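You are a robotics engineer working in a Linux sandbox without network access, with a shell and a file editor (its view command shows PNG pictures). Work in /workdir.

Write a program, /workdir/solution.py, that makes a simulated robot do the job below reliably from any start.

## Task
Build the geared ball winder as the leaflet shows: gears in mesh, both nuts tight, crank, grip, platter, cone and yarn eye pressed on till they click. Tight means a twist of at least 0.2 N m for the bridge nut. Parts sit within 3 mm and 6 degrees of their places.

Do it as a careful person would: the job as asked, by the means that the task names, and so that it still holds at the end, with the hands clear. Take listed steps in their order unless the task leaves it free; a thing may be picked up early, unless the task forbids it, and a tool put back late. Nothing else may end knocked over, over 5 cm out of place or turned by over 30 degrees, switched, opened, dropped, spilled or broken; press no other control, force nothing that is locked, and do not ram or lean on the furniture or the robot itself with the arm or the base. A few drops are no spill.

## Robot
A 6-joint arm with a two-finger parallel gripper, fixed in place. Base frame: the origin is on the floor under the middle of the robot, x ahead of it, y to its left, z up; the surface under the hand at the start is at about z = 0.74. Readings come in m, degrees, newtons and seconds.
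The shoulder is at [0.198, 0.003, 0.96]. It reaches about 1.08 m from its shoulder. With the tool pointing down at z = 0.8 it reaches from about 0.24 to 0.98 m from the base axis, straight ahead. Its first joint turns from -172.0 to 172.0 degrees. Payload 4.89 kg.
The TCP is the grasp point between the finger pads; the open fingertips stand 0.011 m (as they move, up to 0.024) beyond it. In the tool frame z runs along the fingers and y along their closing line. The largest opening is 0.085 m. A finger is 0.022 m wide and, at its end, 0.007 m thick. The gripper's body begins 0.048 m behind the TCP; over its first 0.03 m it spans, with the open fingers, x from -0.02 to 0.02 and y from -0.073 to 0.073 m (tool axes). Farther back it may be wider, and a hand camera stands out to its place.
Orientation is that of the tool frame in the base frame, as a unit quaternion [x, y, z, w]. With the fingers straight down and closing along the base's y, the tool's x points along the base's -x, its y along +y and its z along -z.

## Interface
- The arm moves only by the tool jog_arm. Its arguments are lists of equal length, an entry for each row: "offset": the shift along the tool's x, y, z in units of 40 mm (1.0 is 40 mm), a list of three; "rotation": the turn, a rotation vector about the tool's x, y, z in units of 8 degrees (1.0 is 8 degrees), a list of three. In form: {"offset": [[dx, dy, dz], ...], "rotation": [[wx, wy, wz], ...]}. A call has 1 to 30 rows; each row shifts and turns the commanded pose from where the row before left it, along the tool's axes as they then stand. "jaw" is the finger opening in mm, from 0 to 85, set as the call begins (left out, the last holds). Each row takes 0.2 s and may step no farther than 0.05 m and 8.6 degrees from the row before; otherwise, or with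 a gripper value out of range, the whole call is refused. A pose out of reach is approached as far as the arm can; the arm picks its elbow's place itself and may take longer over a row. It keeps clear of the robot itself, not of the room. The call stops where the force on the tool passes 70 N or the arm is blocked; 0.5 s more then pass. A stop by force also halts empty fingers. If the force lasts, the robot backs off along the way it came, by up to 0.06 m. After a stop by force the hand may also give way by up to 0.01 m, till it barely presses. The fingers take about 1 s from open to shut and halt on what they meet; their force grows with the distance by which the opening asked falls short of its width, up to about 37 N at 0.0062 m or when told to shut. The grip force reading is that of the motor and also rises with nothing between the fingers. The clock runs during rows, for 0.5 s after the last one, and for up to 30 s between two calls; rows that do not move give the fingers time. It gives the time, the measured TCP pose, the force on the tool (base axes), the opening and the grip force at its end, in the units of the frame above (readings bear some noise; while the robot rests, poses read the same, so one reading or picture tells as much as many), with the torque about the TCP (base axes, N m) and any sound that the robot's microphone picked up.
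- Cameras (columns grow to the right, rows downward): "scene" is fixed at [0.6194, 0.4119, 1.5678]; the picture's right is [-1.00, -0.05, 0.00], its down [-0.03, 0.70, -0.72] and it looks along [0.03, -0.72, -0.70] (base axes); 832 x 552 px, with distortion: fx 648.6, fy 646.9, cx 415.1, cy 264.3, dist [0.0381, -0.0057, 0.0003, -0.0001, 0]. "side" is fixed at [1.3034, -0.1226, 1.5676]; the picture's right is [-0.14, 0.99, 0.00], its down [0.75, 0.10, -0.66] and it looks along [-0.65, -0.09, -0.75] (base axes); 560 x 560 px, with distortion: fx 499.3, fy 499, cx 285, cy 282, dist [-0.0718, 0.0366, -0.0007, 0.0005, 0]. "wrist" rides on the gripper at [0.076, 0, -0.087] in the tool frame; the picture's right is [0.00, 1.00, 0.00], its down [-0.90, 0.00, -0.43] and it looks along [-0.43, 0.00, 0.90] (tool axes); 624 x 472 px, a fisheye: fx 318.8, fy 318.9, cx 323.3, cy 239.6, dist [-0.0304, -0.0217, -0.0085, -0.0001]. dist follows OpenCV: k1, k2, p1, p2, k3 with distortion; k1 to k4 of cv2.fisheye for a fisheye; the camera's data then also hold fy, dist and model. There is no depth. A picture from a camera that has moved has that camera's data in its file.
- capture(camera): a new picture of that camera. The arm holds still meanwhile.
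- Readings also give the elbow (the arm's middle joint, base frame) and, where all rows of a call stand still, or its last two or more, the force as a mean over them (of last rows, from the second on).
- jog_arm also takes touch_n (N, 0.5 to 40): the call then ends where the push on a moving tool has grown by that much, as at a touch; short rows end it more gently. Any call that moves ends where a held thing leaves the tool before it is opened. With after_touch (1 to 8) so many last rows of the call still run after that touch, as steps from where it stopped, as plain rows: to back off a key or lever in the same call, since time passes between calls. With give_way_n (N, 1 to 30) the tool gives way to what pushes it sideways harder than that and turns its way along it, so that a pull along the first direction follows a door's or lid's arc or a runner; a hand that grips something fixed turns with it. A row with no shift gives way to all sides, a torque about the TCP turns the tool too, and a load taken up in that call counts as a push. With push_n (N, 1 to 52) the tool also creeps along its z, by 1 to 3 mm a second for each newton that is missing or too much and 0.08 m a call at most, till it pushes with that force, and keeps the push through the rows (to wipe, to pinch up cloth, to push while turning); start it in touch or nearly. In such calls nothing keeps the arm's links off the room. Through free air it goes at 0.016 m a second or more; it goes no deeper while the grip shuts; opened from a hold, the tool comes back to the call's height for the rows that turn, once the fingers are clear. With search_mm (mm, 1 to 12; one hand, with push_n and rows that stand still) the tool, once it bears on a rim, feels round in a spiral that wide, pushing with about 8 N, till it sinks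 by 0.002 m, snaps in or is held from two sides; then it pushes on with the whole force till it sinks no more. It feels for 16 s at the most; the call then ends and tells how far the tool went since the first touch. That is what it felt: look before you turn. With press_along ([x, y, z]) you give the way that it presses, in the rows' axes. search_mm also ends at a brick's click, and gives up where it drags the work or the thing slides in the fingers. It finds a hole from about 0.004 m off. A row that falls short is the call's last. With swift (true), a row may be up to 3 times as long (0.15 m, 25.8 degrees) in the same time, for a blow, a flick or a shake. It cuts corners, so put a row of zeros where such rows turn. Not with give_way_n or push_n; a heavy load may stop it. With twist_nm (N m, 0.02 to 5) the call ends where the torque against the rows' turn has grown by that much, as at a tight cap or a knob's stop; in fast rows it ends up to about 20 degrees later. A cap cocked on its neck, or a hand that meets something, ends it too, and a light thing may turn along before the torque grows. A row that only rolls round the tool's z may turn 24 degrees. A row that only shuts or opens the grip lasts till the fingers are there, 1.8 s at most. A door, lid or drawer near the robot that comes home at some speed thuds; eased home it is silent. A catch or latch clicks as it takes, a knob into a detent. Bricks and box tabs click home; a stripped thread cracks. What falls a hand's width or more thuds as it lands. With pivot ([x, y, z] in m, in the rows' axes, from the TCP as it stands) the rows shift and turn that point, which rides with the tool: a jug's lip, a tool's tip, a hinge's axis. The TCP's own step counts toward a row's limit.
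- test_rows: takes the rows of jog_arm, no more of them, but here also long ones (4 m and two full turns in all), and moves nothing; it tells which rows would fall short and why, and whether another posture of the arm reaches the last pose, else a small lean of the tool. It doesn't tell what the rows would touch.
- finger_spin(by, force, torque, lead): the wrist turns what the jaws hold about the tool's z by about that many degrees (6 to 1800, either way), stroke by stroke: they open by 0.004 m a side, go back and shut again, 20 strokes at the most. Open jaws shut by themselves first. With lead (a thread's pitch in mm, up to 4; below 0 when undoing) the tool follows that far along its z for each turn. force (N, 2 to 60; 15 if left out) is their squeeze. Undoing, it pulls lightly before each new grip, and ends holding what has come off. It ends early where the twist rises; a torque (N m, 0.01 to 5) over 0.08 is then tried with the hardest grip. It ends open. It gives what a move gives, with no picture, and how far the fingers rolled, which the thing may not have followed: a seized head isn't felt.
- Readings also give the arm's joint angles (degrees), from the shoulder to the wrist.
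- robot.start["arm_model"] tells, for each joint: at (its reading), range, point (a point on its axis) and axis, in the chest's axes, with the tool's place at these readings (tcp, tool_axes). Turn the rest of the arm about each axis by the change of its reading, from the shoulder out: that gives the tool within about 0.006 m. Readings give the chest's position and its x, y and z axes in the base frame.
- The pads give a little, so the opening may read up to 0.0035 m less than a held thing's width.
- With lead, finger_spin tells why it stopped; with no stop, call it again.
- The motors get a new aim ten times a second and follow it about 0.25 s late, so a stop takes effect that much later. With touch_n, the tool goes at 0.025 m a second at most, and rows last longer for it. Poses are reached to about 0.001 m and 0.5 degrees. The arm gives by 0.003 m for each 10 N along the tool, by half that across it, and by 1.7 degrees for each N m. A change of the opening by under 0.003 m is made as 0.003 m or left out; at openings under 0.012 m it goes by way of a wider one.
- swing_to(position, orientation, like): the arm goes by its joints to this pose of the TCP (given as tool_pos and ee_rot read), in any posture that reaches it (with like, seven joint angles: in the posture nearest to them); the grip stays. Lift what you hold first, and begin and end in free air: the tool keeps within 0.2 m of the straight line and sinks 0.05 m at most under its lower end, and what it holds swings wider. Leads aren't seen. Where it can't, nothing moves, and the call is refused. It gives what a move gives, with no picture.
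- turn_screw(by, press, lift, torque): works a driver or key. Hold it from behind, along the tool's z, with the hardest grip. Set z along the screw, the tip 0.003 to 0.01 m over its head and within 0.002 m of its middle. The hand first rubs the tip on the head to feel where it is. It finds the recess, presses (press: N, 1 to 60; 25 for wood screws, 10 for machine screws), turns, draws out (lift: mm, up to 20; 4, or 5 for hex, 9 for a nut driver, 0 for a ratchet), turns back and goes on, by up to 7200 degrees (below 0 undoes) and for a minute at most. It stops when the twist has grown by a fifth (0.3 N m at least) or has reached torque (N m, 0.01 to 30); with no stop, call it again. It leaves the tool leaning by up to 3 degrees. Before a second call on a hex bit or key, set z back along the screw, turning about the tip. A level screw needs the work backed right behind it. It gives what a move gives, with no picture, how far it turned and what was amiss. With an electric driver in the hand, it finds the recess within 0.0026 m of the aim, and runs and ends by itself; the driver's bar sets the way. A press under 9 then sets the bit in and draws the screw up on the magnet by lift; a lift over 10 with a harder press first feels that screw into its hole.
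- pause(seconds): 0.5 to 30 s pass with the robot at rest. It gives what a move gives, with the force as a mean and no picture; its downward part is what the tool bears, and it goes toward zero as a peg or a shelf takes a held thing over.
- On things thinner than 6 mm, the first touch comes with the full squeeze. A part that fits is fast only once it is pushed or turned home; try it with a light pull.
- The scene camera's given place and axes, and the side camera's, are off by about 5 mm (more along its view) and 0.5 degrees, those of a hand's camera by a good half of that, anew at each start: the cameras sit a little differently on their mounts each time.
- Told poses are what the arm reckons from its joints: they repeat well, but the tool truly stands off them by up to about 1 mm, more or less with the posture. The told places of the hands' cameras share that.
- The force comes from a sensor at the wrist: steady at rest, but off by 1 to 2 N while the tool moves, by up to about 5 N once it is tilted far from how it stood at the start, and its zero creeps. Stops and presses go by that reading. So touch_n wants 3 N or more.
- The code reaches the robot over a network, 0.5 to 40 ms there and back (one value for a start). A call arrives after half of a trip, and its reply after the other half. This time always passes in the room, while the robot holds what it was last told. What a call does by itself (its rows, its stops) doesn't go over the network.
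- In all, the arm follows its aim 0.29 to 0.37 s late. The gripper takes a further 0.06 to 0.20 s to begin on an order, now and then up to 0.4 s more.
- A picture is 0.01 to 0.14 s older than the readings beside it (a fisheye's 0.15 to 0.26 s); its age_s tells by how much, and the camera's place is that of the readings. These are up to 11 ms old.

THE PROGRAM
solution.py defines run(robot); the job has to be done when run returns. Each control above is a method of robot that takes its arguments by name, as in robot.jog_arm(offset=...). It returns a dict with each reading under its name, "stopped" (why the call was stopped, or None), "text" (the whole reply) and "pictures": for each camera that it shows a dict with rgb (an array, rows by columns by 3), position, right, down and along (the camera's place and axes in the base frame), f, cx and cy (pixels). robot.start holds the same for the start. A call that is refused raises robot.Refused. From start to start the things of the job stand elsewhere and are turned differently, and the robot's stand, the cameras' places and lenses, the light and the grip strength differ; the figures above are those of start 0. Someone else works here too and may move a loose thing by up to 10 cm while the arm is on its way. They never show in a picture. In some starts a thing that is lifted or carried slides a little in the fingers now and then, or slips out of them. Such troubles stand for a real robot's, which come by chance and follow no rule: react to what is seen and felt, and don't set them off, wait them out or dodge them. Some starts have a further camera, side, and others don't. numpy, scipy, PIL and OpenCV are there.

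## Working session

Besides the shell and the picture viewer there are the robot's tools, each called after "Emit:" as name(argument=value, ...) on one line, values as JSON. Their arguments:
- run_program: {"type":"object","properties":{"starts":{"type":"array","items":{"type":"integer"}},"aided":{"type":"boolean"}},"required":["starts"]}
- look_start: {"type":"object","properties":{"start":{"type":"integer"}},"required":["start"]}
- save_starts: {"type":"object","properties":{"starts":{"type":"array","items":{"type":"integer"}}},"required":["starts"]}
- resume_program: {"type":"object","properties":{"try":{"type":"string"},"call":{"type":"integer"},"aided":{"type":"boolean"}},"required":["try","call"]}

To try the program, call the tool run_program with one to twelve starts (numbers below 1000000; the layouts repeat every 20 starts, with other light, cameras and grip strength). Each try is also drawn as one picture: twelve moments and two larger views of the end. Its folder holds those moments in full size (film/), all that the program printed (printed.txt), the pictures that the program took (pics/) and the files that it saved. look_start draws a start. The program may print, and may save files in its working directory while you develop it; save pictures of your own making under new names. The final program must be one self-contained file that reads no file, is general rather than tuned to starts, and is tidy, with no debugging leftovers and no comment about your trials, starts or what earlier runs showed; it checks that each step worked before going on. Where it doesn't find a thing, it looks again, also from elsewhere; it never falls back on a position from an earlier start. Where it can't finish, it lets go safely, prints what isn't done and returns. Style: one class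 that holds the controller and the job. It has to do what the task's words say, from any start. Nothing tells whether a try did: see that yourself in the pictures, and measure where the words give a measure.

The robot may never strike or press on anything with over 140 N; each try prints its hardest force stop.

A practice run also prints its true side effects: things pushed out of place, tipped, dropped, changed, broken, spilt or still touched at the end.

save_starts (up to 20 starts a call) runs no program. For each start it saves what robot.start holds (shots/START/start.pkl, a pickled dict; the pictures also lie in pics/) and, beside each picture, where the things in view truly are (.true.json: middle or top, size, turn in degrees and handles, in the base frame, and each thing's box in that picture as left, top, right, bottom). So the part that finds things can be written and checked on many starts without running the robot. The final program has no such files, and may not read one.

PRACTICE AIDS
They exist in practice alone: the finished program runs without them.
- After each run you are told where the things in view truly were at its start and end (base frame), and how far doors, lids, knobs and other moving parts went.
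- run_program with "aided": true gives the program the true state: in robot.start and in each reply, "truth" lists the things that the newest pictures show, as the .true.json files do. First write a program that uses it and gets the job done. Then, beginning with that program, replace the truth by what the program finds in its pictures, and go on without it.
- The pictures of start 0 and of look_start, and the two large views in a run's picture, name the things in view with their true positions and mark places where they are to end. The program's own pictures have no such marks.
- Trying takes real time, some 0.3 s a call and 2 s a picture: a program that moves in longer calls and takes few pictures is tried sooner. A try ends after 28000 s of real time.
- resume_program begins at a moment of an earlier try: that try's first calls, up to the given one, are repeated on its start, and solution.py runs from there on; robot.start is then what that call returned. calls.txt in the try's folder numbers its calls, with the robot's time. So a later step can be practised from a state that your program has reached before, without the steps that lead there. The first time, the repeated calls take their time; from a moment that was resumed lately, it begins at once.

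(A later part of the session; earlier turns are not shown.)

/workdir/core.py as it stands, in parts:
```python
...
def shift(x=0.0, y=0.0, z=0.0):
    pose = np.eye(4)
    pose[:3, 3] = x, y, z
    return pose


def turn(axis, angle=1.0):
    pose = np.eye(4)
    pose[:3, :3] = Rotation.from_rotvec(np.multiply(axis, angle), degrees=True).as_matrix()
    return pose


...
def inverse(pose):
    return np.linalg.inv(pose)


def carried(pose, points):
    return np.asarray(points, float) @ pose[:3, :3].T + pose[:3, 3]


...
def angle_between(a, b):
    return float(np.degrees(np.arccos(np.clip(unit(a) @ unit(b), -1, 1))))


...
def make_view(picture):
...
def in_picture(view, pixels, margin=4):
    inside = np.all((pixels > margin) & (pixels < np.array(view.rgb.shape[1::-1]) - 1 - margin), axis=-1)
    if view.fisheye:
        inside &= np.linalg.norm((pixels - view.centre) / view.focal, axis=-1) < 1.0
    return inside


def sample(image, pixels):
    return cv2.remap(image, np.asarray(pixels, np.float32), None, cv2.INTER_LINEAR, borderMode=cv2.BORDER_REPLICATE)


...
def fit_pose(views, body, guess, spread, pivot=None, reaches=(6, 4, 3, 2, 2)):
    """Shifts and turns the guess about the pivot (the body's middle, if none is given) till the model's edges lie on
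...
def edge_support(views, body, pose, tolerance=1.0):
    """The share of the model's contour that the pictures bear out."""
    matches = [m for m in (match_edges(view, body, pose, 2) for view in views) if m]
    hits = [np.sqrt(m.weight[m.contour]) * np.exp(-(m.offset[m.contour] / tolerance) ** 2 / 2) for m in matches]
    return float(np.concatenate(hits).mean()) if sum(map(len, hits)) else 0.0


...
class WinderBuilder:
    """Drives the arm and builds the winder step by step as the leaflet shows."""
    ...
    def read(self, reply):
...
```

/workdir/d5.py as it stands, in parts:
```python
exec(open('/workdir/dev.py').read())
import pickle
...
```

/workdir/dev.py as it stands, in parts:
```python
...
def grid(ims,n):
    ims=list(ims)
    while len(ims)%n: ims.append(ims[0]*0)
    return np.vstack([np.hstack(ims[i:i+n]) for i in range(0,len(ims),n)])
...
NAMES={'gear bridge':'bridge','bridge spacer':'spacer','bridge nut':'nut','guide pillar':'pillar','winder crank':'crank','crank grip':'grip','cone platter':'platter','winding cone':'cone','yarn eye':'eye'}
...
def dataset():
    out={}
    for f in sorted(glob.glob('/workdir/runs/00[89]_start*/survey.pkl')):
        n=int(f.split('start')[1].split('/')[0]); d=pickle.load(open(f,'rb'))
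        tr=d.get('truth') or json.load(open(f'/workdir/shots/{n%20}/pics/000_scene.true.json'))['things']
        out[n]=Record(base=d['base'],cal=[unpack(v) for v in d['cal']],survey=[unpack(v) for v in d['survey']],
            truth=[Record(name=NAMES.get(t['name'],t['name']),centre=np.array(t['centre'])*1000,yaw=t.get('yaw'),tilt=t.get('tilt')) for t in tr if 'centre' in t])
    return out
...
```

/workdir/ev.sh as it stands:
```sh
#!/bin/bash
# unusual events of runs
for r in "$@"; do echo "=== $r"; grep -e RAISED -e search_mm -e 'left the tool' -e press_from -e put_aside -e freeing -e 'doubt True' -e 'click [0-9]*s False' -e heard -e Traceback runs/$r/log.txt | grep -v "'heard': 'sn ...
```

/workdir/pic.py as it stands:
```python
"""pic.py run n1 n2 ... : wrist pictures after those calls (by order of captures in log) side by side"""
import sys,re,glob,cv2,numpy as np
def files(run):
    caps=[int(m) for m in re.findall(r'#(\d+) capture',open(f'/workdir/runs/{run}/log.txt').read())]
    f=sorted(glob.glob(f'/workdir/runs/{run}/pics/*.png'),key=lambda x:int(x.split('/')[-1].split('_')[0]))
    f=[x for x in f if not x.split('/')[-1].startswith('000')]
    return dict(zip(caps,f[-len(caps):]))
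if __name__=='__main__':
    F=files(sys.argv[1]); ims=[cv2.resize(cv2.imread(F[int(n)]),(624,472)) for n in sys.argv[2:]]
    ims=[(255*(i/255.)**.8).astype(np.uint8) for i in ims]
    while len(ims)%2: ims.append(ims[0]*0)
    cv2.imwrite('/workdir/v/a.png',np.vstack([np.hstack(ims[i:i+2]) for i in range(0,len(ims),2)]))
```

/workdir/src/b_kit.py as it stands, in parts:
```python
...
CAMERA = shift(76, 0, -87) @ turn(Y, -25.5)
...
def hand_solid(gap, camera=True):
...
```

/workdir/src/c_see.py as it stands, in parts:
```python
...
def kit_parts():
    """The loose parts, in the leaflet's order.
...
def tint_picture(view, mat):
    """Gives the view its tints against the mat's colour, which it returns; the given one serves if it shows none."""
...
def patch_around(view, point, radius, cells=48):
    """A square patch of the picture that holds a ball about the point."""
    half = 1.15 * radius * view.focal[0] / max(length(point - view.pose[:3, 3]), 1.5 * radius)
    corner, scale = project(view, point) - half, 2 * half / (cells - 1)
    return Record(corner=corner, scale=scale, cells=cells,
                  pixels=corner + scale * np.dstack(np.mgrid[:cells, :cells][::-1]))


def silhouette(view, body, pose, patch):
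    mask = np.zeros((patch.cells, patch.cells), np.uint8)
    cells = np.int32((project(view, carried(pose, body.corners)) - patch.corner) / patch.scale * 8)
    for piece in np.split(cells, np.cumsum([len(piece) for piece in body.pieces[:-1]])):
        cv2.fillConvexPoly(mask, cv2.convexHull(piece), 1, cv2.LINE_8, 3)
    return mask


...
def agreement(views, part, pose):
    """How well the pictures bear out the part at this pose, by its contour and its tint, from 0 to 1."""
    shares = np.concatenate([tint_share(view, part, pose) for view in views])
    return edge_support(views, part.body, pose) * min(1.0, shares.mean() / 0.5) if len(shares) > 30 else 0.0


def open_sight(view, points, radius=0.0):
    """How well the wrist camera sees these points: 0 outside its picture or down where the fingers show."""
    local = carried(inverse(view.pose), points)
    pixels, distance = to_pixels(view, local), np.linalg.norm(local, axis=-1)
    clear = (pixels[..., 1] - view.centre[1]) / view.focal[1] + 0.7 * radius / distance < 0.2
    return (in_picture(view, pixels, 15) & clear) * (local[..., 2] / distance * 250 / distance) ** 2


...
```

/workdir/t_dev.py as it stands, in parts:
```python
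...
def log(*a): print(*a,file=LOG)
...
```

Emit:
run_program(starts=[0,3,5,8,10,11], aided=true)

```text
start 0: the program ran to its end; ended at 1060 s after 505 calls; force stops 0; side effects: none; picture: runs/018_start0/film.png
truly, at the start (base frame, m): large gear middle [0.892, -0.159, 0.766], turned -42.0 degrees; middle gear middle [0.781, -0.138, 0.754], turned -135.0 degrees; small gear middle [0.841, -0.012, 0.766], turned -158.0 degrees; gear bridge middle [0.958, -0.074, 0.76], turned -135.0 degrees; bridge spacer middle [0.718, -0.12, 0.755], turned 67.0 degrees; bridge spacer middle [0.622, -0.213, 0.755], turned 172.0 degrees; guide pillar middle [0.442, -0.647, 0.792], turned -135.0 degrees; bridge nut middle [0.535, -0.23, 0.756], turned 94.0 degrees; bridge nut middle [0.809, -0.212, 0.756], turned 43.0 degrees; winder crank middle [0.397, -0.616, 0.761], turned 25.0 degrees; crank grip middle [0.45, -0.523, 0.76], turned 41.0 degrees; cone platter middle [0.537, -0.596, 0.758], turned 121.0 degrees; winding cone middle [0.242, -0.705, 0.759], turned 40.0 degrees; yarn eye middle [0.409, -0.403, 0.756], turned -113.0 degrees; cream napkin middle [0.414, -0.826, 0.762], its own corners [[0.521, -0.834, 0.741], [0.408, -0.893, 0.741], [0.343, -0.919, 0.741], [0.431, -0.766, 0.785]], 24% lying open
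truly, at the end (base frame, m): large gear middle [0.721, -0.276, 0.789], turned -52.0 degrees; middle gear middle [0.672, -0.325, 0.777], turned -101.0 degrees; small gear middle [0.642, -0.355, 0.789], turned -166.0 degrees; gear bridge middle [0.672, -0.325, 0.787], turned -135.0 degrees; bridge spacer middle [0.633, -0.285, 0.776], turned 51.0 degrees; bridge spacer middle [0.711, -0.365, 0.776], turned 155.0 degrees; guide pillar middle [0.568, -0.353, 0.795], turned -105.0 degrees; bridge nut middle [0.633, -0.285, 0.799], turned 72.0 degrees; bridge nut middle [0.712, -0.364, 0.799], turned 17.0 degrees; winder crank middle [0.738, -0.259, 0.81], turned -134.0 degrees; crank grip middle [0.758, -0.239, 0.827], turned 130.0 degrees; cone platter middle [0.642, -0.355, 0.808], turned 136.0 degrees; winding cone middle [0.64, -0.357, 0.846], turned -136.0 degrees; yarn eye middle [0.568, -0.353, 0.845], turned -135.0 degrees; ball winder base middle [0.679, -0.318, 0.777], turned -135.0 degrees; ball winder kit board middle [0.647, -0.286, 0.753], turned -135.0 degrees
built

start 3: the program ran to its end; ended at 1176 s after 561 calls; force stops 0; side effects: none; picture: runs/018_start3/film.png
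truly, at the start (base frame, m): large gear middle [0.618, -0.021, 0.766], turned 58.0 degrees; middle gear middle [0.64, -0.138, 0.754], turned -135.0 degrees; small gear middle [0.728, -0.2, 0.766], turned 38.0 degrees; gear bridge middle [0.817, -0.074, 0.76], turned -135.0 degrees; bridge spacer middle [0.519, -0.197, 0.755], turned -73.0 degrees; bridge spacer middle [0.498, -0.122, 0.755], turned -72.0 degrees; guide pillar middle [0.301, -0.647, 0.792], turned -135.0 degrees; bridge nut middle [0.411, -0.278, 0.756], turned -153.0 degrees; bridge nut middle [0.465, -0.18, 0.756], turned -49.0 degrees; winder crank middle [0.211, -0.487, 0.761], turned 105.0 degrees; crank grip middle [0.172, -0.552, 0.76], turned -87.0 degrees; cone platter middle [0.343, -0.465, 0.758], turned -57.0 degrees; winding cone middle [0.425, -0.751, 0.761], turned -103.0 degrees; yarn eye middle [0.295, -0.398, 0.756], turned 141.0 degrees; ball winder base middle [0.537, -0.318, 0.777], turned -135.0 degrees; ball winder kit board middle [0.506, -0.286, 0.753], turned -135.0 degrees
truly, at the end (base frame, m): large gear middle [0.58, -0.276, 0.789], turned 33.0 degrees; middle gear middle [0.531, -0.326, 0.777], turned -101.0 degrees; small gear middle [0.501, -0.356, 0.789], turned 15.0 degrees; gear bridge middle [0.531, -0.324, 0.787], turned -135.0 degrees; bridge spacer middle [0.57, -0.365, 0.776], turned -90.0 degrees; bridge spacer middle [0.491, -0.286, 0.776], turned -92.0 degrees; guide pillar middle [0.301, -0.647, 0.792], turned -135.0 degrees; bridge nut middle [0.57, -0.365, 0.799], turned 166.0 degrees; bridge nut middle [0.491, -0.286, 0.799], turned -78.0 degrees; winder crank middle [0.597, -0.26, 0.81], turned -135.0 degrees; crank grip middle [0.172, -0.513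, 0.76], turned -84.0 degrees; cone platter middle [0.501, -0.356, 0.808], turned -24.0 degrees; winding cone middle [0.499, -0.358, 0.846], turned -135.0 degrees; yarn eye middle [0.295, -0.398, 0.756], turned 141.0 degrees; cream napkin middle [0.272, -0.826, 0.76], its own corners [[0.38, -0.835, 0.741], [0.266, -0.893, 0.741], [0.201, -0.919, 0.741], [0.294, -0.776, 0.766]], 25% lying open
name} is not fitted: {trouble}")
RuntimeError: the grip is not fitted: the grip was not caught well

start 5: the program ran to its end; ended at 1562 s after 1349 calls; force stops 0; side effects: none; picture: runs/018_start5/film.png
truly, at the start (base frame, m): large gear middle [0.81, -0.131, 0.766], turned -135.0 degrees; middle gear middle [0.693, -0.047, 0.754], turned 145.0 degrees; small gear middle [0.644, 0.042, 0.766], turned 37.0 degrees; gear bridge middle [0.887, -0.004, 0.76], turned -135.0 degrees; bridge spacer middle [0.722, -0.114, 0.755], turned 152.0 degrees; bridge spacer middle [0.638, -0.075, 0.755], turned 53.0 degrees; guide pillar middle [0.371, -0.576, 0.792], turned -135.0 degrees; bridge nut middle [0.622, -0.029, 0.756], turned 164.0 degrees; bridge nut middle [0.489, -0.204, 0.756], turned 158.0 degrees; winder crank middle [0.323, -0.501, 0.761], turned -79.0 degrees; crank grip middle [0.535, -0.524, 0.754], turned 4.0 degrees; cone platter middle [0.346, -0.305, 0.758], turned -50.0 degrees; winding cone middle [0.47, -0.46, 0.769], turned -46.0 degrees; yarn eye middle [0.249, -0.445, 0.756], turned -71.0 degrees; ball winder kit board middle [0.576, -0.216, 0.753], turned -135.0 degrees; ball winder base middle [0.608, -0.247, 0.777], turned -135.0 degrees
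truly, at the end (base frame, m): large gear middle [0.651, -0.205, 0.789], turned -147.0 degrees; middle gear middle [0.601, -0.254, 0.777], turned 169.0 degrees; small gear middle [0.571, -0.284, 0.789], turned 15.0 degrees; gear bridge middle [0.887, -0.004, 0.76], turned -135.0 degrees; bridge spacer middle [0.722, -0.114, 0.755], turned 152.0 degrees; bridge spacer middle [0.638, -0.075, 0.755], turned 53.0 degrees; guide pillar middle [0.371, -0.576, 0.792], turned -149.0 degrees; bridge nut middle [0.622, -0.029, 0.756], turned 164.0 degrees; bridge nut middle [0.489, -0.204, 0.756], turned 158.0 degrees; winder crank middle [0.323, -0.501, 0.761], turned -79.0 degrees; crank grip middle [0.535, -0.524, 0.754], turned 4.0 degrees; cone platter middle [0.346, -0.305, 0.758], turned -50.0 degrees; winding cone middle [0.47, -0.46, 0.769], turned -46.0 degrees; yarn eye middle [0.249, -0.445, 0.756], turned -71.0 degrees; cream napkin middle [0.343, -0.756, 0.762], its own corners [[0.45, -0.764, 0.741], [0.337, -0.822, 0.741], [0.272, -0.848, 0.741], [0.36, -0.696, 0.785]], 24% lying open
not fitted: {trouble}")
RuntimeError: the spacer is not fitted: there is no room to take the spacer

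start 8: the program ran to its end; ended at 1065 s after 488 calls; force stops 0; side effects: none; picture: runs/018_start8/film.png
truly, at the start (base frame, m): large gear middle [0.916, -0.237, 0.766], turned -135.0 degrees; middle gear middle [0.811, -0.147, 0.754], turned -173.0 degrees; small gear middle [0.853, -0.02, 0.766], turned 110.0 degrees; gear bridge middle [0.994, -0.109, 0.76], turned -135.0 degrees; bridge spacer middle [0.641, -0.258, 0.755], turned 132.0 degrees; bridge spacer middle [0.618, -0.233, 0.755], turned -118.0 degrees; guide pillar middle [0.478, -0.682, 0.792], turned -135.0 degrees; bridge nut middle [0.605, -0.314, 0.756], turned -130.0 degrees; bridge nut middle [0.549, -0.321, 0.756], turned 118.0 degrees; winder crank middle [0.518, -0.472, 0.761], turned 94.0 degrees; crank grip middle [0.409, -0.419, 0.76], turned 149.0 degrees; cone platter middle [0.535, -0.602, 0.758], turned -59.0 degrees; winding cone middle [0.408, -0.737, 0.759], turned -59.0 degrees; yarn eye middle [0.354, -0.549, 0.756], turned 66.0 degrees; ball winder kit board middle [0.682, -0.321, 0.753], turned -135.0 degrees
truly, at the end (base frame, m): large gear middle [0.757, -0.311, 0.789], turned -135.0 degrees; middle gear middle [0.707, -0.36, 0.777], turned -146.0 degrees; small gear middle [0.678, -0.391, 0.789], turned 75.0 degrees; gear bridge middle [0.708, -0.36, 0.787], turned -135.0 degrees; bridge spacer middle [0.668, -0.32, 0.776], turned 117.0 degrees; bridge spacer middle [0.748, -0.399, 0.776], turned -132.0 degrees; guide pillar middle [0.603, -0.388, 0.795], turned -104.0 degrees; bridge nut middle [0.747, -0.4, 0.799], turned -136.0 degrees; bridge nut middle [0.668, -0.321, 0.799], turned 104.0 degrees; winder crank middle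 [0.774, -0.294, 0.81], turned -135.0 degrees; crank grip middle [0.794, -0.274, 0.827], turned 11.0 degrees; cone platter middle [0.678, -0.391, 0.808], turned -44.0 degrees; winding cone middle [0.676, -0.393, 0.846], turned -137.0 degrees; yarn eye middle [0.603, -0.388, 0.845], turned -135.0 degrees; ball winder base middle [0.715, -0.353, 0.777], turned -135.0 degrees; ball winder kit board middle [0.683, -0.322, 0.753], turned -135.0 degrees
built

start 10: the program ran to its end; ended at 885 s after 391 calls; force stops 0; side effects: none; picture: runs/018_start10/film.png
truly, at the start (base frame, m): large gear middle [0.774, -0.237, 0.766], turned -135.0 degrees; middle gear middle [0.675, -0.173, 0.754], turned -135.0 degrees; small gear middle [0.702, -0.037, 0.766], turned -57.0 degrees; gear bridge middle [0.852, -0.109, 0.76], turned -135.0 degrees; bridge spacer middle [0.43, -0.297, 0.755], turned 74.0 degrees; bridge spacer middle [0.484, -0.273, 0.755], turned -80.0 degrees; guide pillar middle [0.336, -0.682, 0.792], turned -135.0 degrees; bridge nut middle [0.448, -0.24, 0.756], turned -17.0 degrees; bridge nut middle [0.542, -0.234, 0.756], turned 89.0 degrees; winder crank middle [0.243, -0.663, 0.759], turned -179.0 degrees; crank grip middle [0.332, -0.548, 0.76], turned -73.0 degrees; cone platter middle [0.429, -0.644, 0.758], turned 86.0 degrees; winding cone middle [0.388, -0.809, 0.759], turned 114.0 degrees; yarn eye middle [0.24, -0.548, 0.756], turned 148.0 degrees; ball winder kit board middle [0.541, -0.322, 0.753], turned -135.0 degrees; ball winder base middle [0.573, -0.353, 0.777], turned -135.0 degrees
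truly, at the end (base frame, m): large gear middle [0.615, -0.311, 0.789], turned -135.0 degrees; middle gear middle [0.566, -0.36, 0.777], turned -101.0 degrees; small gear middle [0.536, -0.391, 0.789], turned -105.0 degrees; gear bridge middle [0.566, -0.361, 0.787], turned -135.0 degrees; bridge spacer middle [0.606, -0.399, 0.776], turned 76.0 degrees; bridge spacer middle [0.527, -0.321, 0.776], turned -82.0 degrees; guide pillar middle [0.336, -0.682, 0.792], turned -135.0 degrees; bridge nut middle [0.527, -0.321, 0.799], turned -71.0 degrees; bridge nut middle [0.606, -0.4, 0.799], turned 40.0 degrees; winder crank middle [0.632, -0.295, 0.81], turned -135.0 degrees; crank grip middle [0.332, -0.548, 0.76], turned -73.0 degrees; cone platter middle [0.536, -0.391, 0.808], turned 117.0 degrees; winding cone middle [0.388, -0.809, 0.759], turned 114.0 degrees; yarn eye middle [0.24, -0.549, 0.756], turned 148.0 degrees; cream napkin middle [0.308, -0.861, 0.761], its own corners [[0.416, -0.873, 0.741], [0.302, -0.928, 0.741], [0.237, -0.954, 0.741], [0.325, -0.802, 0.784]], 24% lying open
name} is not fitted: {trouble}")
RuntimeError: the cone is not fitted: the cone is not where it was

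start 11: the program ran to its end; ended at 961 s after 430 calls; force stops 0; side effects: none; picture: runs/018_start11/film.png
truly, at the start (base frame, m): large gear middle [0.739, -0.272, 0.766], turned -135.0 degrees; middle gear middle [0.64, -0.209, 0.754], turned -135.0 degrees; small gear middle [0.69, -0.154, 0.766], turned -108.0 degrees; gear bridge middle [0.817, -0.145, 0.76], turned -135.0 degrees; bridge spacer middle [0.436, -0.294, 0.755], turned 58.0 degrees; bridge spacer middle [0.569, -0.182, 0.755], turned -64.0 degrees; guide pillar middle [0.301, -0.718, 0.792], turned -135.0 degrees; bridge nut middle [0.392, -0.344, 0.756], turned -1.0 degrees; bridge nut middle [0.352, -0.39, 0.756], turned -7.0 degrees; winder crank middle [0.161, -0.62, 0.761], turned 24.0 degrees; crank grip middle [0.256, -0.635, 0.76], turned -161.0 degrees; cone platter middle [0.203, -0.507, 0.758], turned 46.0 degrees; winding cone middle [0.367, -0.556, 0.769], turned -19.0 degrees; yarn eye middle [0.32, -0.771, 0.756], turned 120.0 degrees
truly, at the end (base frame, m): large gear middle [0.579, -0.347, 0.789], turned -147.0 degrees; middle gear middle [0.53, -0.396, 0.777], turned -102.0 degrees; small gear middle [0.5, -0.426, 0.789], turned -135.0 degrees; gear bridge middle [0.53, -0.395, 0.787], turned -135.0 degrees; bridge spacer middle [0.49, -0.356, 0.776], turned 58.0 degrees; bridge spacer middle [0.57, -0.435, 0.776], turned -81.0 degrees; guide pillar middle [0.426, -0.423, 0.795], turned -120.0 degrees; bridge nut middle [0.57, -0.435, 0.799], turned -49.0 degrees; bridge nut middle [0.491, -0.356, 0.799], turned -49.0 degrees; winder crank middle [0.596, -0.33, 0.81], turned -136.0 degrees; crank grip middle [0.617, -0.31, 0.827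], turned -13.0 degrees; cone platter middle [0.5, -0.426, 0.808], turned 75.0 degrees; winding cone middle [0.498, -0.428, 0.846], turned -136.0 degrees; yarn eye middle [0.426, -0.423, 0.845], turned -135.0 degrees; ball winder base middle [0.537, -0.389, 0.777], turned -135.0 degrees; ball winder kit board middle [0.506, -0.357, 0.753], turned -135.0 degrees
built
```

```bash
cd /workdir; N=7 W=150 ./ev.sh 018_start{0,3,5,8,10,11}; grep -h -A15 '< survey' runs/018_start5/log.txt | head -15 | cut -c1-130
```

```text
=== 018_start0
> freeing crank
< freeing 0s [177.12  -3.75 -20.98] tilt0.0 yaw9.6 
< close_on RAISED RuntimeError('the fingers met something on their way to the crank') ['0.64']
> freeing crank
< freeing 1s None 
> freeing crank
< freeing 2s None 
=== 018_start3
  #163 t246 jog_ar7 {'push_n': 9, , 'search_mm': 3} p[ 9.1 30.8 43.1] F[-1.2  1.5  3.1] g54.1 stopped in row 7: it sank and bears again, or is held fr
  #166 t253 jog_ar7 {'push_n': 9, , 'search_mm': 3} p[ 8.4 29.8 35.6] F[-0.6  1.6  5.2] g54.1 stopped in row 7: it sank and bears again, or is held fr
< close_on RAISED RuntimeError('the grip was not caught well') ['0.95']
< close_on RAISED RuntimeError('the grip was not caught well') ['0.96']
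< close_on RAISED RuntimeError('the grip was not caught well') ['0.97']
< close_on RAISED RuntimeError('the grip was not caught well') ['0.97']
< close_on RAISED RuntimeError('the grip was not caught well') ['0.97']
=== 018_start5
> freeing spacer
< freeing 1s None 
< locate RAISED RuntimeError('the spacer was not found') []
< locate RAISED RuntimeError('the spacer was not found') []
< locate RAISED RuntimeError('the spacer was not found') []
< locate RAISED RuntimeError('the spacer was not found') []
< locate RAISED RuntimeError('the spacer was not found') []
=== 018_start8
< close_on RAISED RuntimeError('the small gear is not where it was') ['0.01']
> freeing bridge
< freeing 6s [-279.69   -0.09  -16.42] tilt5.2 yaw-151.3 
< close_on RAISED RuntimeError('the fingers met something on their way to the bridge') ['0.73']
> freeing cone
< freeing 0s [318.68  42.44   6.42] tilt104.2 yaw-133.7 
  #434 t985 jog_ar30  p[ 355.1 -105.5   60.4] F[ 0.4 -0.1  1.7] g0.0 stopped in row 18: the held thing left the tool; the commanded pose is now the me
=== 018_start10
< close_on RAISED RuntimeError('the cone is not where it was') ['0.38']
< close_on RAISED RuntimeError('the cone is not where it was') ['0.32']
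< close_on RAISED RuntimeError('the cone is not where it was') ['0.34']
< close_on RAISED RuntimeError('the cone is not where it was') ['0.32']
< close_on RAISED RuntimeError('the cone is not where it was') ['0.31']
< close_on RAISED RuntimeError('the cone is not where it was') ['0.29']
< close_on RAISED RuntimeError('the cone is not where it was') ['0.27']
=== 018_start11
  #91 t144 jog_ar7 {'push_n': 9, , 'search_mm': 3} p[51.9 -1.9 41.4] F[ 0.  -2.4  8.4] g22.0 stopped in row 7: it sank and bears again, or is held fro
< survey 67s 
   large gear [-225.02   60.62  -21.  ] tilt0.0 yaw144.0 TRUE-belief [-1.2 -1.3  0.3] tilt0 yaw0 z[0.748, 0.784]
   small gear [-230.64 -178.25  -21.  ] tilt0.0 yaw141.8 TRUE-belief [-1.5 -0.4  0.3] tilt0 yaw172 z[0.748, 0.784]
   middle gear NONE
   spacer [485.15 107.51 -19.87] tilt90.5 yaw80.7 TRUE-belief [297.4 586.    6.3] tilt0 yaw-172 z[0.748, 0.763]
   spacer [485.15 107.51 -19.87] tilt90.5 yaw80.7 TRUE-belief [297.4 586.    6.3] tilt0 yaw-172 z[0.748, 0.763]
   bridge [-369.74   25.9   -12.48] tilt0.0 yaw-180.0 TRUE-belief [-1.4 -1.5 -0.2] tilt0 yaw0 z[0.756, 0.764]
   nut [-165.54 -142.92  -21.98] tilt6.1 yaw149.5 TRUE-belief [-2.  -0.5  1.4] tilt0 yaw-61 z[0.748, 0.764]
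   nut [  53.83 -115.31  -22.73] tilt0.0 yaw143.5 TRUE-belief [-1.  -0.   2.1] tilt0 yaw-67 z[0.748, 0.764]
   platter [ 225.83 -144.84  -21.  ] tilt0.0 yaw138.7 TRUE-belief [-1.9  0.3 -0.2] tilt0 yaw85 z[0.748, 0.769]
   crank [394.37  -5.41 -21.  ] tilt0.0 yaw-124.5 TRUE-belief [-1.  -0.2  0.3] tilt0 yaw56 z[0.748, 0.774]
   cone [205.31  49.73   1.17] tilt90.6 yaw89.7 TRUE-belief [-1.3 -0.   1.1] tilt92 yaw89 z[0.739, 0.799]
   grip [234.47 128.2  -21.36] tilt82.5 yaw49.3 TRUE-belief [-1.8 -1.5  4.2] tilt103 yaw139 z[0.734, 0.774]
   pillar NONE
   eye [ 379.36 -108.79   -7.97] tilt108.4 yaw62.9 TRUE-belief [-1.1 -0.3  0.7] tilt109 yaw64 z[0.742, 0.77] 
```

```bash
cd /workdir; python3 - <<'EOF'
import numpy as np,glob
np.set_printoptions(precision=2,suppress=True,linewidth=170)
for f in sorted(glob.glob('runs/018*/aim.txt')):
    a=np.loadtxt(f); a=a[(a[:,12]<3.5)]
    e=a[:,6:9]; big=a[:,2]>3
    print(f,len(a),'rms big',e[big].std(0),'mean',e[big].mean(0),'lag1 corr',np.array([np.corrcoef(e[big][1:,k],e[big][:-1,k])[0,1] for k in range(3)]),'max',abs(e).max(0), 'k>=12 rms',e[big&(a[:,1]>=12)].std(0),'rot',np.median(a[:,13]))
a=np.loadtxt('runs/018_start8/aim.txt'); print(a[20:62,[0,1,2,3,4,5,6,7,8]])
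EOF
```

```text
runs/018_start0/aim.txt 346 rms big [0.48 0.43 0.99] mean [-0.05 -0.04  0.08] lag1 corr [0.14 0.12 0.3 ] max [1.99 1.15 4.3 ] k>=12 rms [0.48 0.43 0.87] rot 0.21
runs/018_start10/aim.txt 271 rms big [1.61 0.6  0.82] mean [-0.89  0.26 -0.77] lag1 corr [0.94 0.73 0.58] max [5.6  1.62 3.6 ] k>=12 rms [1.79 0.51 0.76] rot 0.23
runs/018_start11/aim.txt 277 rms big [0.47 0.47 0.77] mean [ 0.04  0.05 -0.04] lag1 corr [0.22 0.24 0.13] max [1.31 1.31 3.8 ] k>=12 rms [0.38 0.44 0.72] rot 0.2
runs/018_start3/aim.txt 399 rms big [16.2   6.19  6.16] mean [11.6  -3.92  2.95] lag1 corr [0.96 0.81 0.49] max [66.42 36.83 26.37] k>=12 rms [16.18  6.97  6.6 ] rot 0.31
runs/018_start5/aim.txt 919 rms big [3.31 2.83 6.13] mean [-0.28 -1.67  8.23] lag1 corr [0.76 0.8  0.98] max [10.56 13.8  24.16] k>=12 rms [3.43 2.89 5.91] rot 0.63
runs/018_start8/aim.txt 330 rms big [0.44 0.4  1.02] mean [-0.04 -0.02 -0.21] lag1 corr [0.08 0.07 0.03] max [2.05 1.2  4.69] k>=12 rms [0.3  0.42 0.51] rot 0.23
[[  30.      5.      0.    848.   -302.    896.     -0.29   -0.13   -0.14]
 [  32.      5.    294.    558.   -352.    896.     -0.35   -0.08   -0.12]
 [  33.      6.      0.    558.   -352.    896.      0.01    0.14   -0.3 ]
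 [  35.      6.    174.7   650.   -500.    896.     -0.36    0.54   -0.52]
 [  36.      7.      0.    650.   -500.    896.     -0.31    0.56   -0.15]
 [  38.      7.    180.3   531.   -636.    896.     -0.01   -0.18   -0.22]
 [  39.      8.      0.    531.   -635.    896.      0.09   -0.06   -0.2 ]
 [  41.      8.     80.    567.   -707.    890.     -0.34   -0.17   -0.05]
 [  42.      9.      0.    567.   -706.    890.      0.19   -0.05   -0.04]
 [  44.      9.    134.6   460.   -788.    890.     -0.     -0.26    0.05]
 [  45.     10.      0.    460.   -788.    890.     -0.1    -0.34   -0.15]
 [  47.     10.     88.1   390.   -734.    897.      0.22    0.39    0.88]
 [  48.     11.      0.    390.   -734.    896.      0.4     0.26   -0.1 ]
 [  50.     11.    150.3   290.   -622.    897.     -0.37   -0.25    0.48]
 [  51.     12.      0.    290.   -622.    897.     -0.24    0.17    0.14]
 [  53.     12.    170.    410.   -501.    896.      0.16    0.21   -0.12]
 [  54.     12.      0.    410.   -501.    896.     -0.04    0.01   -0.02]
 [  56.     12.    576.    916.   -236.    824.     -0.52    0.83   -0.47]
 [  57.     12.      0.    916.   -236.    823.     -0.72    0.83   -1.37]
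 [  59.     12.      0.4   916.   -236.    823.     -0.32    0.82   -1.29]
 [  60.     12.     38.    916.   -236.    786.     -0.32    0.42   -0.79]
 [  61.     12.      0.    916.   -236.    786.     -0.32    0.42   -0.59]
 [  62.     12.     20.    916.   -236.    806.     -0.12    0.52   -0.79]
 [  63.     12.      0.    916.   -236.    805.     -0.22    0.52   -1.09]
 [  65.     12.    179.5   756.   -310.    843.     -0.6    -0.14   -0.66]
 [  66.     12.      0.    757.   -310.    842.     -0.2    -0.04   -1.16]
 [  68.     12.      0.1   757.   -310.    843.     -0.06   -0.22   -0.44]
 [  69.     12.     36.6   757.   -311.    809.      0.34   -0.42    1.62]
 [  70.     12.      0.    757.   -311.    807.      0.24   -0.42   -0.38]
 [  71.     12.     40.    757.   -310.    847.     -0.42    0.39   -0.18]
 [  72.     12.      0.    757.   -310.    847.     -0.32    0.39   -0.28]
 [  74.     12.    306.6   853.    -20.    823.     -0.72    0.69   -1.1 ]
 [  75.     12.      0.    853.    -20.    824.     -0.72    0.29   -0.9 ]
 [  77.     12.      0.    853.    -20.    823.     -0.72    0.19   -1.  ]
 [  78.     12.      0.    853.    -20.    823.     -0.72    0.29   -1.  ]
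 [  79.     12.     39.8   866.    -33.    858.     -0.38    0.07   -1.57]
 [  80.     12.      0.    866.    -34.    858.     -0.38   -0.03   -1.47]
 [  82.     12.     25.7   867.     -8.    859.     -0.39   -0.17   -1.17]
 [  83.     12.      0.    867.     -8.    859.     -0.39   -0.27   -1.17]
 [  85.     12.    110.5   786.    -74.    823.     -0.46    0.4    -1.1 ]
 [  86.     12.      0.    786.    -74.    823.     -0.46    0.4    -1.  ]
 [  88.     12.      0.3   786.    -74.    823.     -0.3     0.57   -1.15]]
```

```bash
cd /workdir; python3 - <<'EOF'
import numpy as np,glob
np.set_printoptions(precision=1,suppress=True,linewidth=170)
for n in 3,10,5:
    a=np.loadtxt(f'runs/018_start{n}/aim.txt'); s=a[a[:,2]==0]; s=s[s[:,12]<3.5]
    j=np.flatnonzero(np.linalg.norm(np.diff(s[:,6:9],axis=0),axis=1)>2)
    print(n,len(j)); 
    for i in j[:5]: print(s[i,[0,1,3,4,5,6,7,8,13]],s[i+1,[0,1,3,4,5,6,7,8,13]])
    if n==5: print(s[::30][:,[0,6,7,8,13]].T)
EOF
```

```text
3 60
[ 159.     5.   553.  -348.   833.     0.7   -0.5   -0.2    0.2] [ 169.     0.   553.  -346.   804.     0.1   -0.1    3.8    0. ]
[ 169.     0.   553.  -346.   804.     0.1   -0.1    3.8    0. ] [ 171.     1.   553.  -346.   842.     0.     0.    -0.2    0. ]
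[ 371.     3.   188.  -563.   850.    -0.1   -0.7   -0.     0.1] [ 374.     4.   146.  -550.   826.    12.9   -4.5   18.7   11.2]
[ 374.     4.   146.  -550.   826.    12.9   -4.5   18.7   11.2] [ 379.     6.   164.  -552.   797.     7.5   -2.6   21.     9.5]
[ 379.     6.   164.  -552.   797.     7.5   -2.6   21.     9.5] [ 381.     7.   154.  -550.   806.    21.2   -5.1    5.     9.9]
10 1
[ 166.    10.   587.  -381.   804.     0.3   -0.6    1.2    0.2] [ 168.    11.   587.  -381.   842.    -0.3   -0.5   -0.7    0.2]
5 172
[ 147.    12.   601.  -254.   823.    -0.6    0.4    1.9    0.2] [ 151.    0.  602. -254.  795.    0.    0.    0.    0.]
[ 155.     1.   601.  -254.   835.     0.     0.    -0.1    0. ] [ 158.     3.   332.  -680.   837.    -1.3    0.7    1.3    0.3]
[ 294.    12.   289.  -870.   886.    -1.7    0.3    2.3    0.1] [297.   12.  622.  -77.  899.    0.3  -0.8   2.9   0.3]
[ 353.    12.   290.  -870.   886.    -2.2    0.1    2.     0.3] [356.   12.  624.  -78.  900.    1.8  -1.7   3.3   0.5]
[ 389.    12.   306.  -395.   900.     0.6    0.3    3.6    0.5] [ 392.    12.   330.  -866.   828.    -1.8    0.1    2.1    0.2]
[[   2.    93.   182.   268.   350.   436.   518.   604.   690.   772.   858.   944.  1026.  1108.  1190.  1273. ]
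 [   0.4   -0.5    0.2   -0.5   -1.1   -1.    -2.1    4.    -1.5   -3.5    2.8    1.3    4.8   -1.2   -5.8   -5.2]
 [  -0.7    0.1   -0.6    0.4   -0.4   -0.2   -0.4   -5.7    0.3   -0.9   -1.6   -0.4   -3.1   -2.5   -1.8   -1.5]
 [  -0.7    0.5    0.7    2.7    2.2    3.8    4.5    8.6    6.8    8.1   11.3   12.4   15.2   15.1   15.2   15.9]
 [   0.1    0.3    0.2    0.1    0.4    0.5    0.5    0.7    0.6    0.7    0.7    1.     0.9    0.9    1.4    1.4]]
```

```bash
cd /workdir; sed -n '/#371 /,/#383 /p' runs/018_start3/log.txt | cut -c1-260; grep -E '^ *37[3-4]' runs/018_start3/calls.txt | cut -c1-300; grep -h -o "'[a-z][a-z ',]*': " runs/018*/log.txt | sort | uniq -c; grep -h -o "stopped in row [0-9]*: .\{30\}" runs/018*/log.txt | sed 's/row [0-9]*//' | cut -c1-40| sort | uniq -c
```

```text
  #371 t878 jog_ar1  p[418.6 -76.   82.2] F[-0.1  0.3 -0.3] g84.8   
  #372 capture
> confirm grip
> spot grip
< spot 0s 0.87 [413.5  -78.83 -11.46] tilt83.1 yaw-39.8 
< confirm 0s True 0.87 [413.48 -78.83 -11.38] tilt83.2 yaw-40.7 TRUE-belief [0.5 1.1 0.8] tilt83 yaw48 z[0.741, 0.779] 
< locate 4s  
> righting grip
< righting 0s 42 leans 45 38 [319.78 -60.1  -21.07] tilt0.0 yaw-105.2 
> take grip
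> close_on grip
  #373 t880 jog_ar7 {'jaw': 42} p[ 438.9 -115.    58.4] F[ 0.1 -0.2  0. ] g41.9  {'out of reach, approached as far as the arm can': "row 6 (row 6: the arm would meet the robot's body; short by 0.01 m and 7.0 degrees)"} 
  #374 t881 jog_ar1  p[ 438.9 -115.3   57.3] F[-0.3 -0.3 -0. ] g41.9   
  #375 capture
  #376 t882 jog_ar1  p[ 438.9 -115.3   57.3] F[-0.5 -0.4 -0.3] g41.9  {'out of reach, approached as far as the arm can': "row 1 (row 1: the arm would meet the robot's body; short by 0.008 m and 4.0 degrees)"} 
  #377 t885 jog_ar10 {'touch_n': 7} p[ 426.9 -103.3   22.3] F[-0.6 -0.4  0.1] g41.9   
  #378 t887 jog_ar7 {'jaw': 0} p[ 427.9 -100.9   28.6] F[ 2.6 -2.5 10.9] g0.0   
  #379 t890 jog_ar5 {'jaw': 42.0} p[ 427.9 -100.8   28.9] F[-0.4 -0.6 -0.2] g41.9   
  #380 t891 jog_ar1  p[ 433.7 -110.1   37.5] F[ 0.1 -0.8 -0.1] g41.9  {'out of reach, approached as far as the arm can': "row 1 (row 1: the arm would meet the robot's body; short by 0.02 m and 1.0 degrees)"} 
< close_on RAISED RuntimeError('the grip was not caught well') ['0.95']
> recover
  #381 t892 jog_ar2  p[ 433.6 -110.    37.5] F[ 0.  -0.6 -0. ] g41.9   
  #382 t893 jog_ar1  p[ 433.6 -110.    37.5] F[ 0.  -0.6 -0.1] g41.9   
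< recover 0s  
> locate grip
  #383 t899 jog_ar26 {'jaw': 85} p[429.7 -61.7  79.2] F[ 0.5  0.6 -0.8] g85.1   
373 880.1 s jog_arm
374 881.0 s jog_arm
     30 'by': 
     30 'fingers rolled': 
     30 'force': 
     20 'heard': 
    905 'jaw': 
     30 'lead': 
      6 'out of reach, approached as far as the arm can': 
     30 'strokes': 
      3 'the tool went since the first touch': 
     30 'torque': 
     64 stopped in : TOUCH's line, as far along 
      3 stopped in : it sank and bears again, or
      1 stopped in : the held thing left the too
```

```bash
cd /workdir; grep capture runs/018_start5/log.txt | head -18 | xargs; grep -e '< spot' runs/018_start5/log.txt | head -14 | cut -c1-100; python3 pic.py 018_start5 25 28 31 34
```

```text
#3 capture #6 capture #9 capture #12 capture #15 capture #18 capture #25 capture #28 capture #31 capture #34 capture #37 capture #40 capture #43 capture #46 capture #49 capture #52 capture #55 capture #58 capture
< spot 1s 0.94 [-369.74   25.9   -12.48] tilt0.0 yaw-180.0 
< spot 1s 0.60 [-225.02   60.62  -21.  ] tilt0.0 yaw144.0 
< spot 20s 0.74 [205.31  49.73   1.17] tilt90.6 yaw89.7 
< spot 3s 0.09 [121.74 -48.81 -21.  ] tilt0.0 yaw136.4 sup 0.45
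< spot 1s 0.76 [ 225.83 -144.84  -21.  ] tilt0.0 yaw138.7 
< spot 4s 0.56 [394.37  -5.41 -21.  ] tilt0.0 yaw-124.5 
< spot 2s 0.53 [-230.64 -178.25  -21.  ] tilt0.0 yaw141.8 
< spot 2s 0.19 [-488.58  126.78   -2.71] tilt88.2 yaw24.3 
< spot 1s 0.84 [234.47 128.2  -21.36] tilt82.5 yaw49.3 
< spot 3s 0.76 [ 379.36 -108.79   -7.97] tilt108.4 yaw62.9 
< spot 1s 0.80 [-165.54 -142.92  -21.98] tilt6.1 yaw149.5 
< spot 1s 0.70 [  53.83 -115.31  -22.73] tilt0.0 yaw143.5 
< spot 3s 0.40 [485.15 107.51 -19.87] tilt90.5 yaw80.7 
< spot 1s 0.40 [485.15 107.51 -19.87] tilt90.5 yaw80.7 
```

View /workdir/v/a.png

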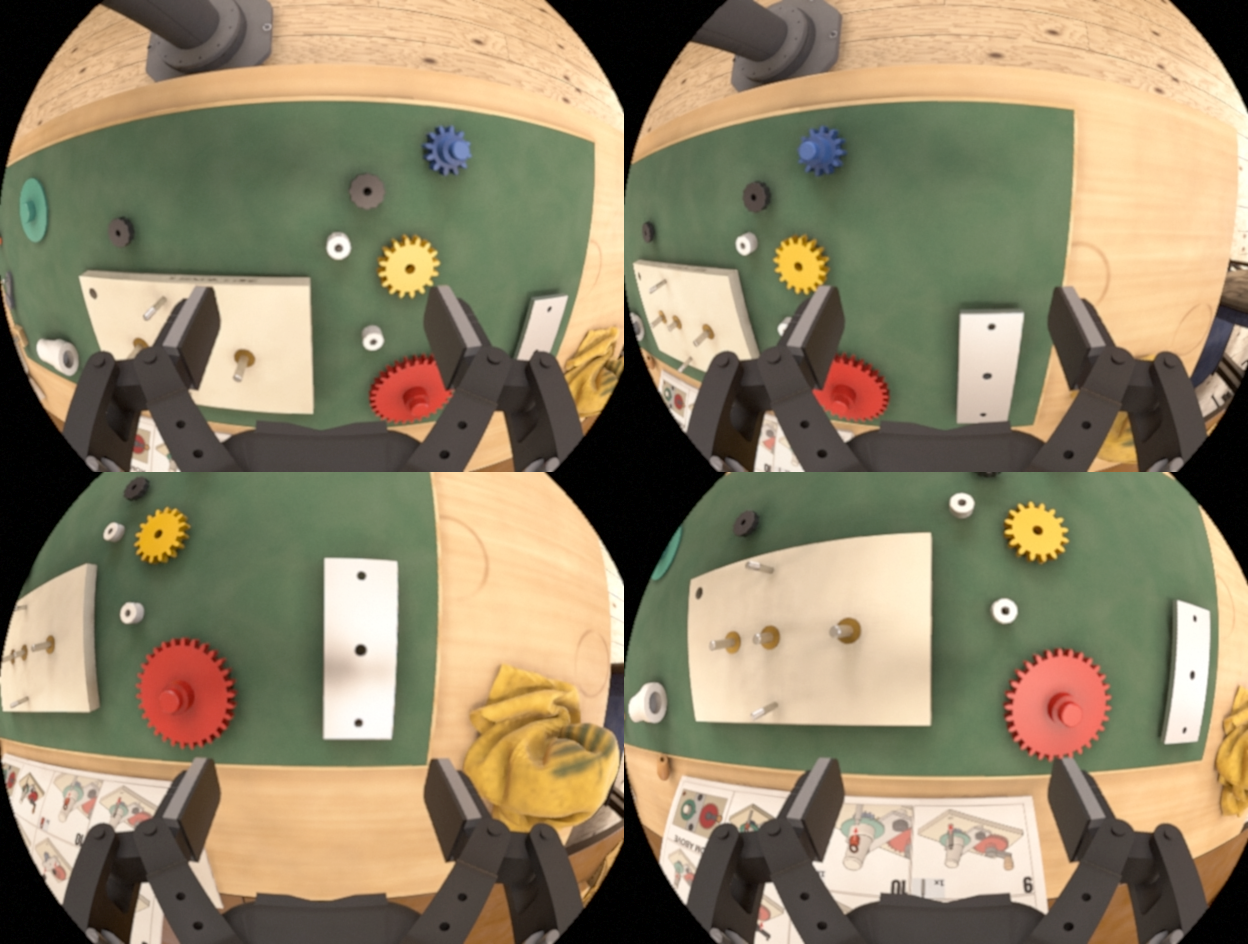

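```bash
cd /workdir; cat >> dev.py <<'EOF'
import re,os,pic
from PIL import Image
def load_view(f,mount,gap=85):
    d=json.load(open(f[:-4]+'.json')); d['rgb']=np.asarray(Image.open(f).convert('RGB')); v=make_view(d); v.told=v.pose; v.pose=v.told@mount
    v.tool=v.told@inverse(CAMERA@turn(Z,90)); v.covers=[(hand_solid(gap,False),v.tool)]; return v
def layout_truth(n):
    out={}
    for f in glob.glob(f'/workdir/shots/{n%20}/pics/*.true.json'):
        for t in json.load(open(f))['things']:
            if 'centre' in t: out[t['name'],tuple(t['centre'])]=Record(name=NAMES.get(t['name'],t['name']),centre=np.array(t['centre'])*1000,yaw=t.get('yaw'),tilt=t.get('tilt'))
    return list(out.values())
def dataset2(pattern='0*'):
    out={}
    for run in sorted(glob.glob(f'/workdir/runs/{pattern}')):
        if not os.path.exists(run+'/log.txt'): continue
        L=open(run+'/log.txt').read(); m=re.search(r'== checkpoint (\d+) survey',L); n=int(run.split('start')[1])
        if not m: continue
        st=pickle.load(open(f'{run}/ck_{m[1]}.pkl','rb')); F=pic.files(os.path.basename(run))
        caps=[int(x) for x in re.findall(r'#(\d+) capture',L[L.index('> survey'):m.start()])]
        out[n]=Record(base=st['base'],files=[F[c] for c in caps],mount=st['mount'],truth=layout_truth(n))
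    return out
def all_sets(which=None):
    D={n:d for n,d in dataset().items() if len(d.survey)>=9}; D.update(dataset2())
    for n in sorted(D):
        if which and n not in which: continue
        d=D[n]
        if hasattr(d,'files'): d.survey=[load_view(f,d.mount) for f in d.files]
        mat=np.log([60,75,55])
        for v in d.survey: mat=tint_picture(v,mat); v.mat=mat
        yield n,d
        d.survey=None
def offline(d):
    b=WinderBuilder(Record(start=pickle.load(open('/workdir/shots/0/start.pkl','rb')))); b.base=b.board=d.base; b.views_of=lambda *a,**k:d.survey
    return b
EOF
cat > d6.py <<'EOF'
# tints and supports at the true poses
exec(open('/workdir/dev.py').read())
out=[]
for n,d in all_sets():
    b=offline(d)
    for t in d.truth:
        if t.name not in b.named: continue
        p=b.named[t.name]; near=sorted(d.survey,key=lambda v:-open_sight(v,t.centre,p.body.radius))[:3]; near=[v for v in near if v is near[0] or open_sight(v,t.centre)>0.3]
        best=(0,None)
        for rest in p.rests:
            if abs(angle_between(rest[:3,2],Z)-t.tilt)>22: continue
            for a in (np.arange(0,max(p.period,1),4) if p.period<40 and t.tilt<20 else [t.yaw] if t.tilt<20 else range(0,360,20)):
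                g=turn(Z,a)@rest; g=shift(*t.centre-carried(g,p.body.middle))@g
                g=fit_pose(near[:1],p.body,g,(1,1,1,4,4,8),reaches=(5,3)); best=max(best,(edge_support(near,p.body,g),g),key=lambda x:x[0])
        if best[1] is None: continue
        g=fit_pose(near,p.body,best[1],(1,1,1,4,4,4)); px=[]
        for v in near:
            patch=patch_around(v,carried(g,p.body.middle),p.body.radius); m=cv2.erode(silhouette(v,p.body,g,patch),np.ones((3,3),np.uint8))>0
            m&=in_picture(v,patch.pixels)&(silhouette(v,*v.covers[0],patch)==0); px.append(np.c_[sample(v.tints,patch.pixels)[m],sample(v.rgb,patch.pixels)[m]])
        out.append(dict(n=n,name=t.name,pose=g,sup=edge_support(near,p.body,g),agree=agreement(near,p,g),px=px,mat=near[0].mat))
    print(n,np.exp(near[0].mat).round(),' '.join(f"{o['name'][:4]} {o['sup']:.2f}/{o['agree']/o['sup']:.1f}" for o in out if o['n']==n and (o['agree']<0.62)),flush=True)
pickle.dump(out,open('v/true_fits.pkl','wb'))
EOF
OMP_NUM_THREADS=1 timeout 570 python3 d6.py
```

```text
0 [60. 73. 50.] smal 0.61/1.0 pill 0.59/0.6 cran 0.24/1.0
1 [59. 76. 58.] pill 0.52/0.7 cran 0.32/1.0
2 [68. 84. 59.] smal 0.61/1.0 pill 0.62/0.7 cran 0.34/1.0
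3 [57. 73. 54.] smal 0.61/1.0 pill 0.55/0.7 cran 0.25/1.0
4 [55. 75. 54.] larg 0.61/1.0 pill 0.53/0.6 cran 0.25/1.0
5 [ 82. 100.  72.] larg 0.62/1.0 midd 0.61/0.7 smal 0.55/1.0 pill 0.48/0.7 cran 0.31/1.0
6 [69. 83. 59.] pill 0.58/0.7 cran 0.28/1.0
8 [61. 76. 54.] pill 0.54/0.7 cran 0.27/1.0
10 [77. 96. 69.] pill 0.54/0.8 cran 0.26/1.0
11 [62. 85. 64.] smal 0.59/0.9 pill 0.62/0.8 cran 0.26/1.0
14 [57. 73. 54.] pill 0.62/0.6 cran 0.30/1.0
17 [62. 76. 50.] larg 0.62/1.0 smal 0.56/1.0 pill 0.53/0.6 cran 0.30/1.0
19 [76. 95. 65.] smal 0.58/1.0 pill 0.55/0.6 cran 0.27/1.0
25 [60. 76. 52.] smal 0.62/1.0 pill 0.53/0.6 cran 0.26/1.0 grip 0.56/1.0
29 [61. 71. 47.] larg 0.62/1.0 smal 0.57/1.0 pill 0.58/0.6 cran 0.36/1.0 grip 0.60/1.0
36 [57. 70. 52.] larg 0.57/1.0 smal 0.49/1.0 pill 0.53/0.7 nut 0.51/1.0 cran 0.21/1.0
47 [78. 97. 68.] pill 0.59/0.6 cran 0.28/1.0
51 [70. 86. 62.] larg 0.58/1.0 smal 0.57/1.0 pill 0.54/0.6 cran 0.22/1.0
58 [55. 71. 52.] larg 0.60/1.0 smal 0.56/1.0 pill 0.58/0.6 nut 0.55/1.0 cran 0.32/1.0
```

```bash
cd /workdir; sed -i 's/else \[t.yaw\] if t.tilt<20/else [t.yaw,t.yaw+180] if t.tilt<20/' d6.py; OMP_NUM_THREADS=1 timeout 570 python3 d6.py | grep -o 'cran [0-9./]*' | xargs; cat > d7.py <<'EOF'
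exec(open('/workdir/dev.py').read())
out=pickle.load(open('v/true_fits.pkl','rb')); P={p.name:p for p in kit_parts()}; ims=[]
for name,p in P.items():
    im=np.full((300,420,3),255,np.uint8)
    px=np.vstack([x for o in out if o['name']==name for x in o['px']]); px=px[np.random.permutation(len(px))[:6000]]
    f=lambda r,b:(int(90+r*110),int(100-b*110)); g=lambda l,b:(int(330+l*55),int(100-b*110))
    for r,b,l,R,G,B in px:
        cv2.circle(im,f(r,b),1,(int(B*.8),int(G*.8),int(R*.8)),-1); cv2.circle(im,g(l,b),1,(int(B*.8),int(G*.8),int(R*.8)),-1)
    cv2.circle(im,f(0,0),5,(0,200,0),1); cv2.circle(im,f(*p.tint[:2]),int(p.tint[3]*110),(255,0,255),1); cv2.circle(im,g(p.tint[2],p.tint[1]),4,(255,0,255),1); cv2.circle(im,g(0,0),5,(0,200,0),1); cv2.drawMarker(im,f(.31,.24),(0,0,255),0,8)
    cv2.putText(im,name,(5,290),0,.6,(0,0,0)); cv2.rectangle(im,(0,0),(419,299),(0,0,0)); ims.append(im)
    print(name,np.percentile(px[:,:3],[10,50,90],axis=0).T.ravel().round(2))
cv2.imwrite('v/a.png',grid(ims,3))
EOF
python3 d7.py
```

```text
cran 0.58/1.0 cran 0.57/1.0
large gear [ 1.08  1.36  1.59  0.04  0.14  0.2  -0.3   0.05  0.37]
small gear [-0.18 -0.02  0.08  0.64  0.74  0.83 -0.42  0.06  0.38]
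middle gear [ 0.5   0.55  0.58 -1.67 -1.13 -0.65 -0.16  0.43  0.67]
spacer [0.25 0.3  0.33 0.18 0.22 0.26 0.27 0.93 1.12]
bridge [0.26 0.31 0.33 0.23 0.25 0.28 0.89 1.08 1.19]
nut [ 0.22  0.33  0.36  0.16  0.23  0.26 -0.96 -0.31 -0.01]
platter [-0.3  -0.22 -0.11  0.12  0.13  0.15  0.17  0.36  0.5 ]
crank [ 0.24  0.29  0.31  0.25  0.28  0.31 -0.08  0.29  0.44]
cone [0.27 0.3  0.34 0.2  0.24 0.27 0.85 1.09 1.2 ]
grip [ 0.53  0.59  0.65 -0.25 -0.17 -0.07  0.16  0.52  0.71]
pillar [ 0.26  0.37  0.49 -0.1   0.04  0.23  0.04  0.22  0.79]
eye [ 0.92  1.05  1.14 -0.54 -0.27 -0.08 -0.09  0.27  0.48]
```

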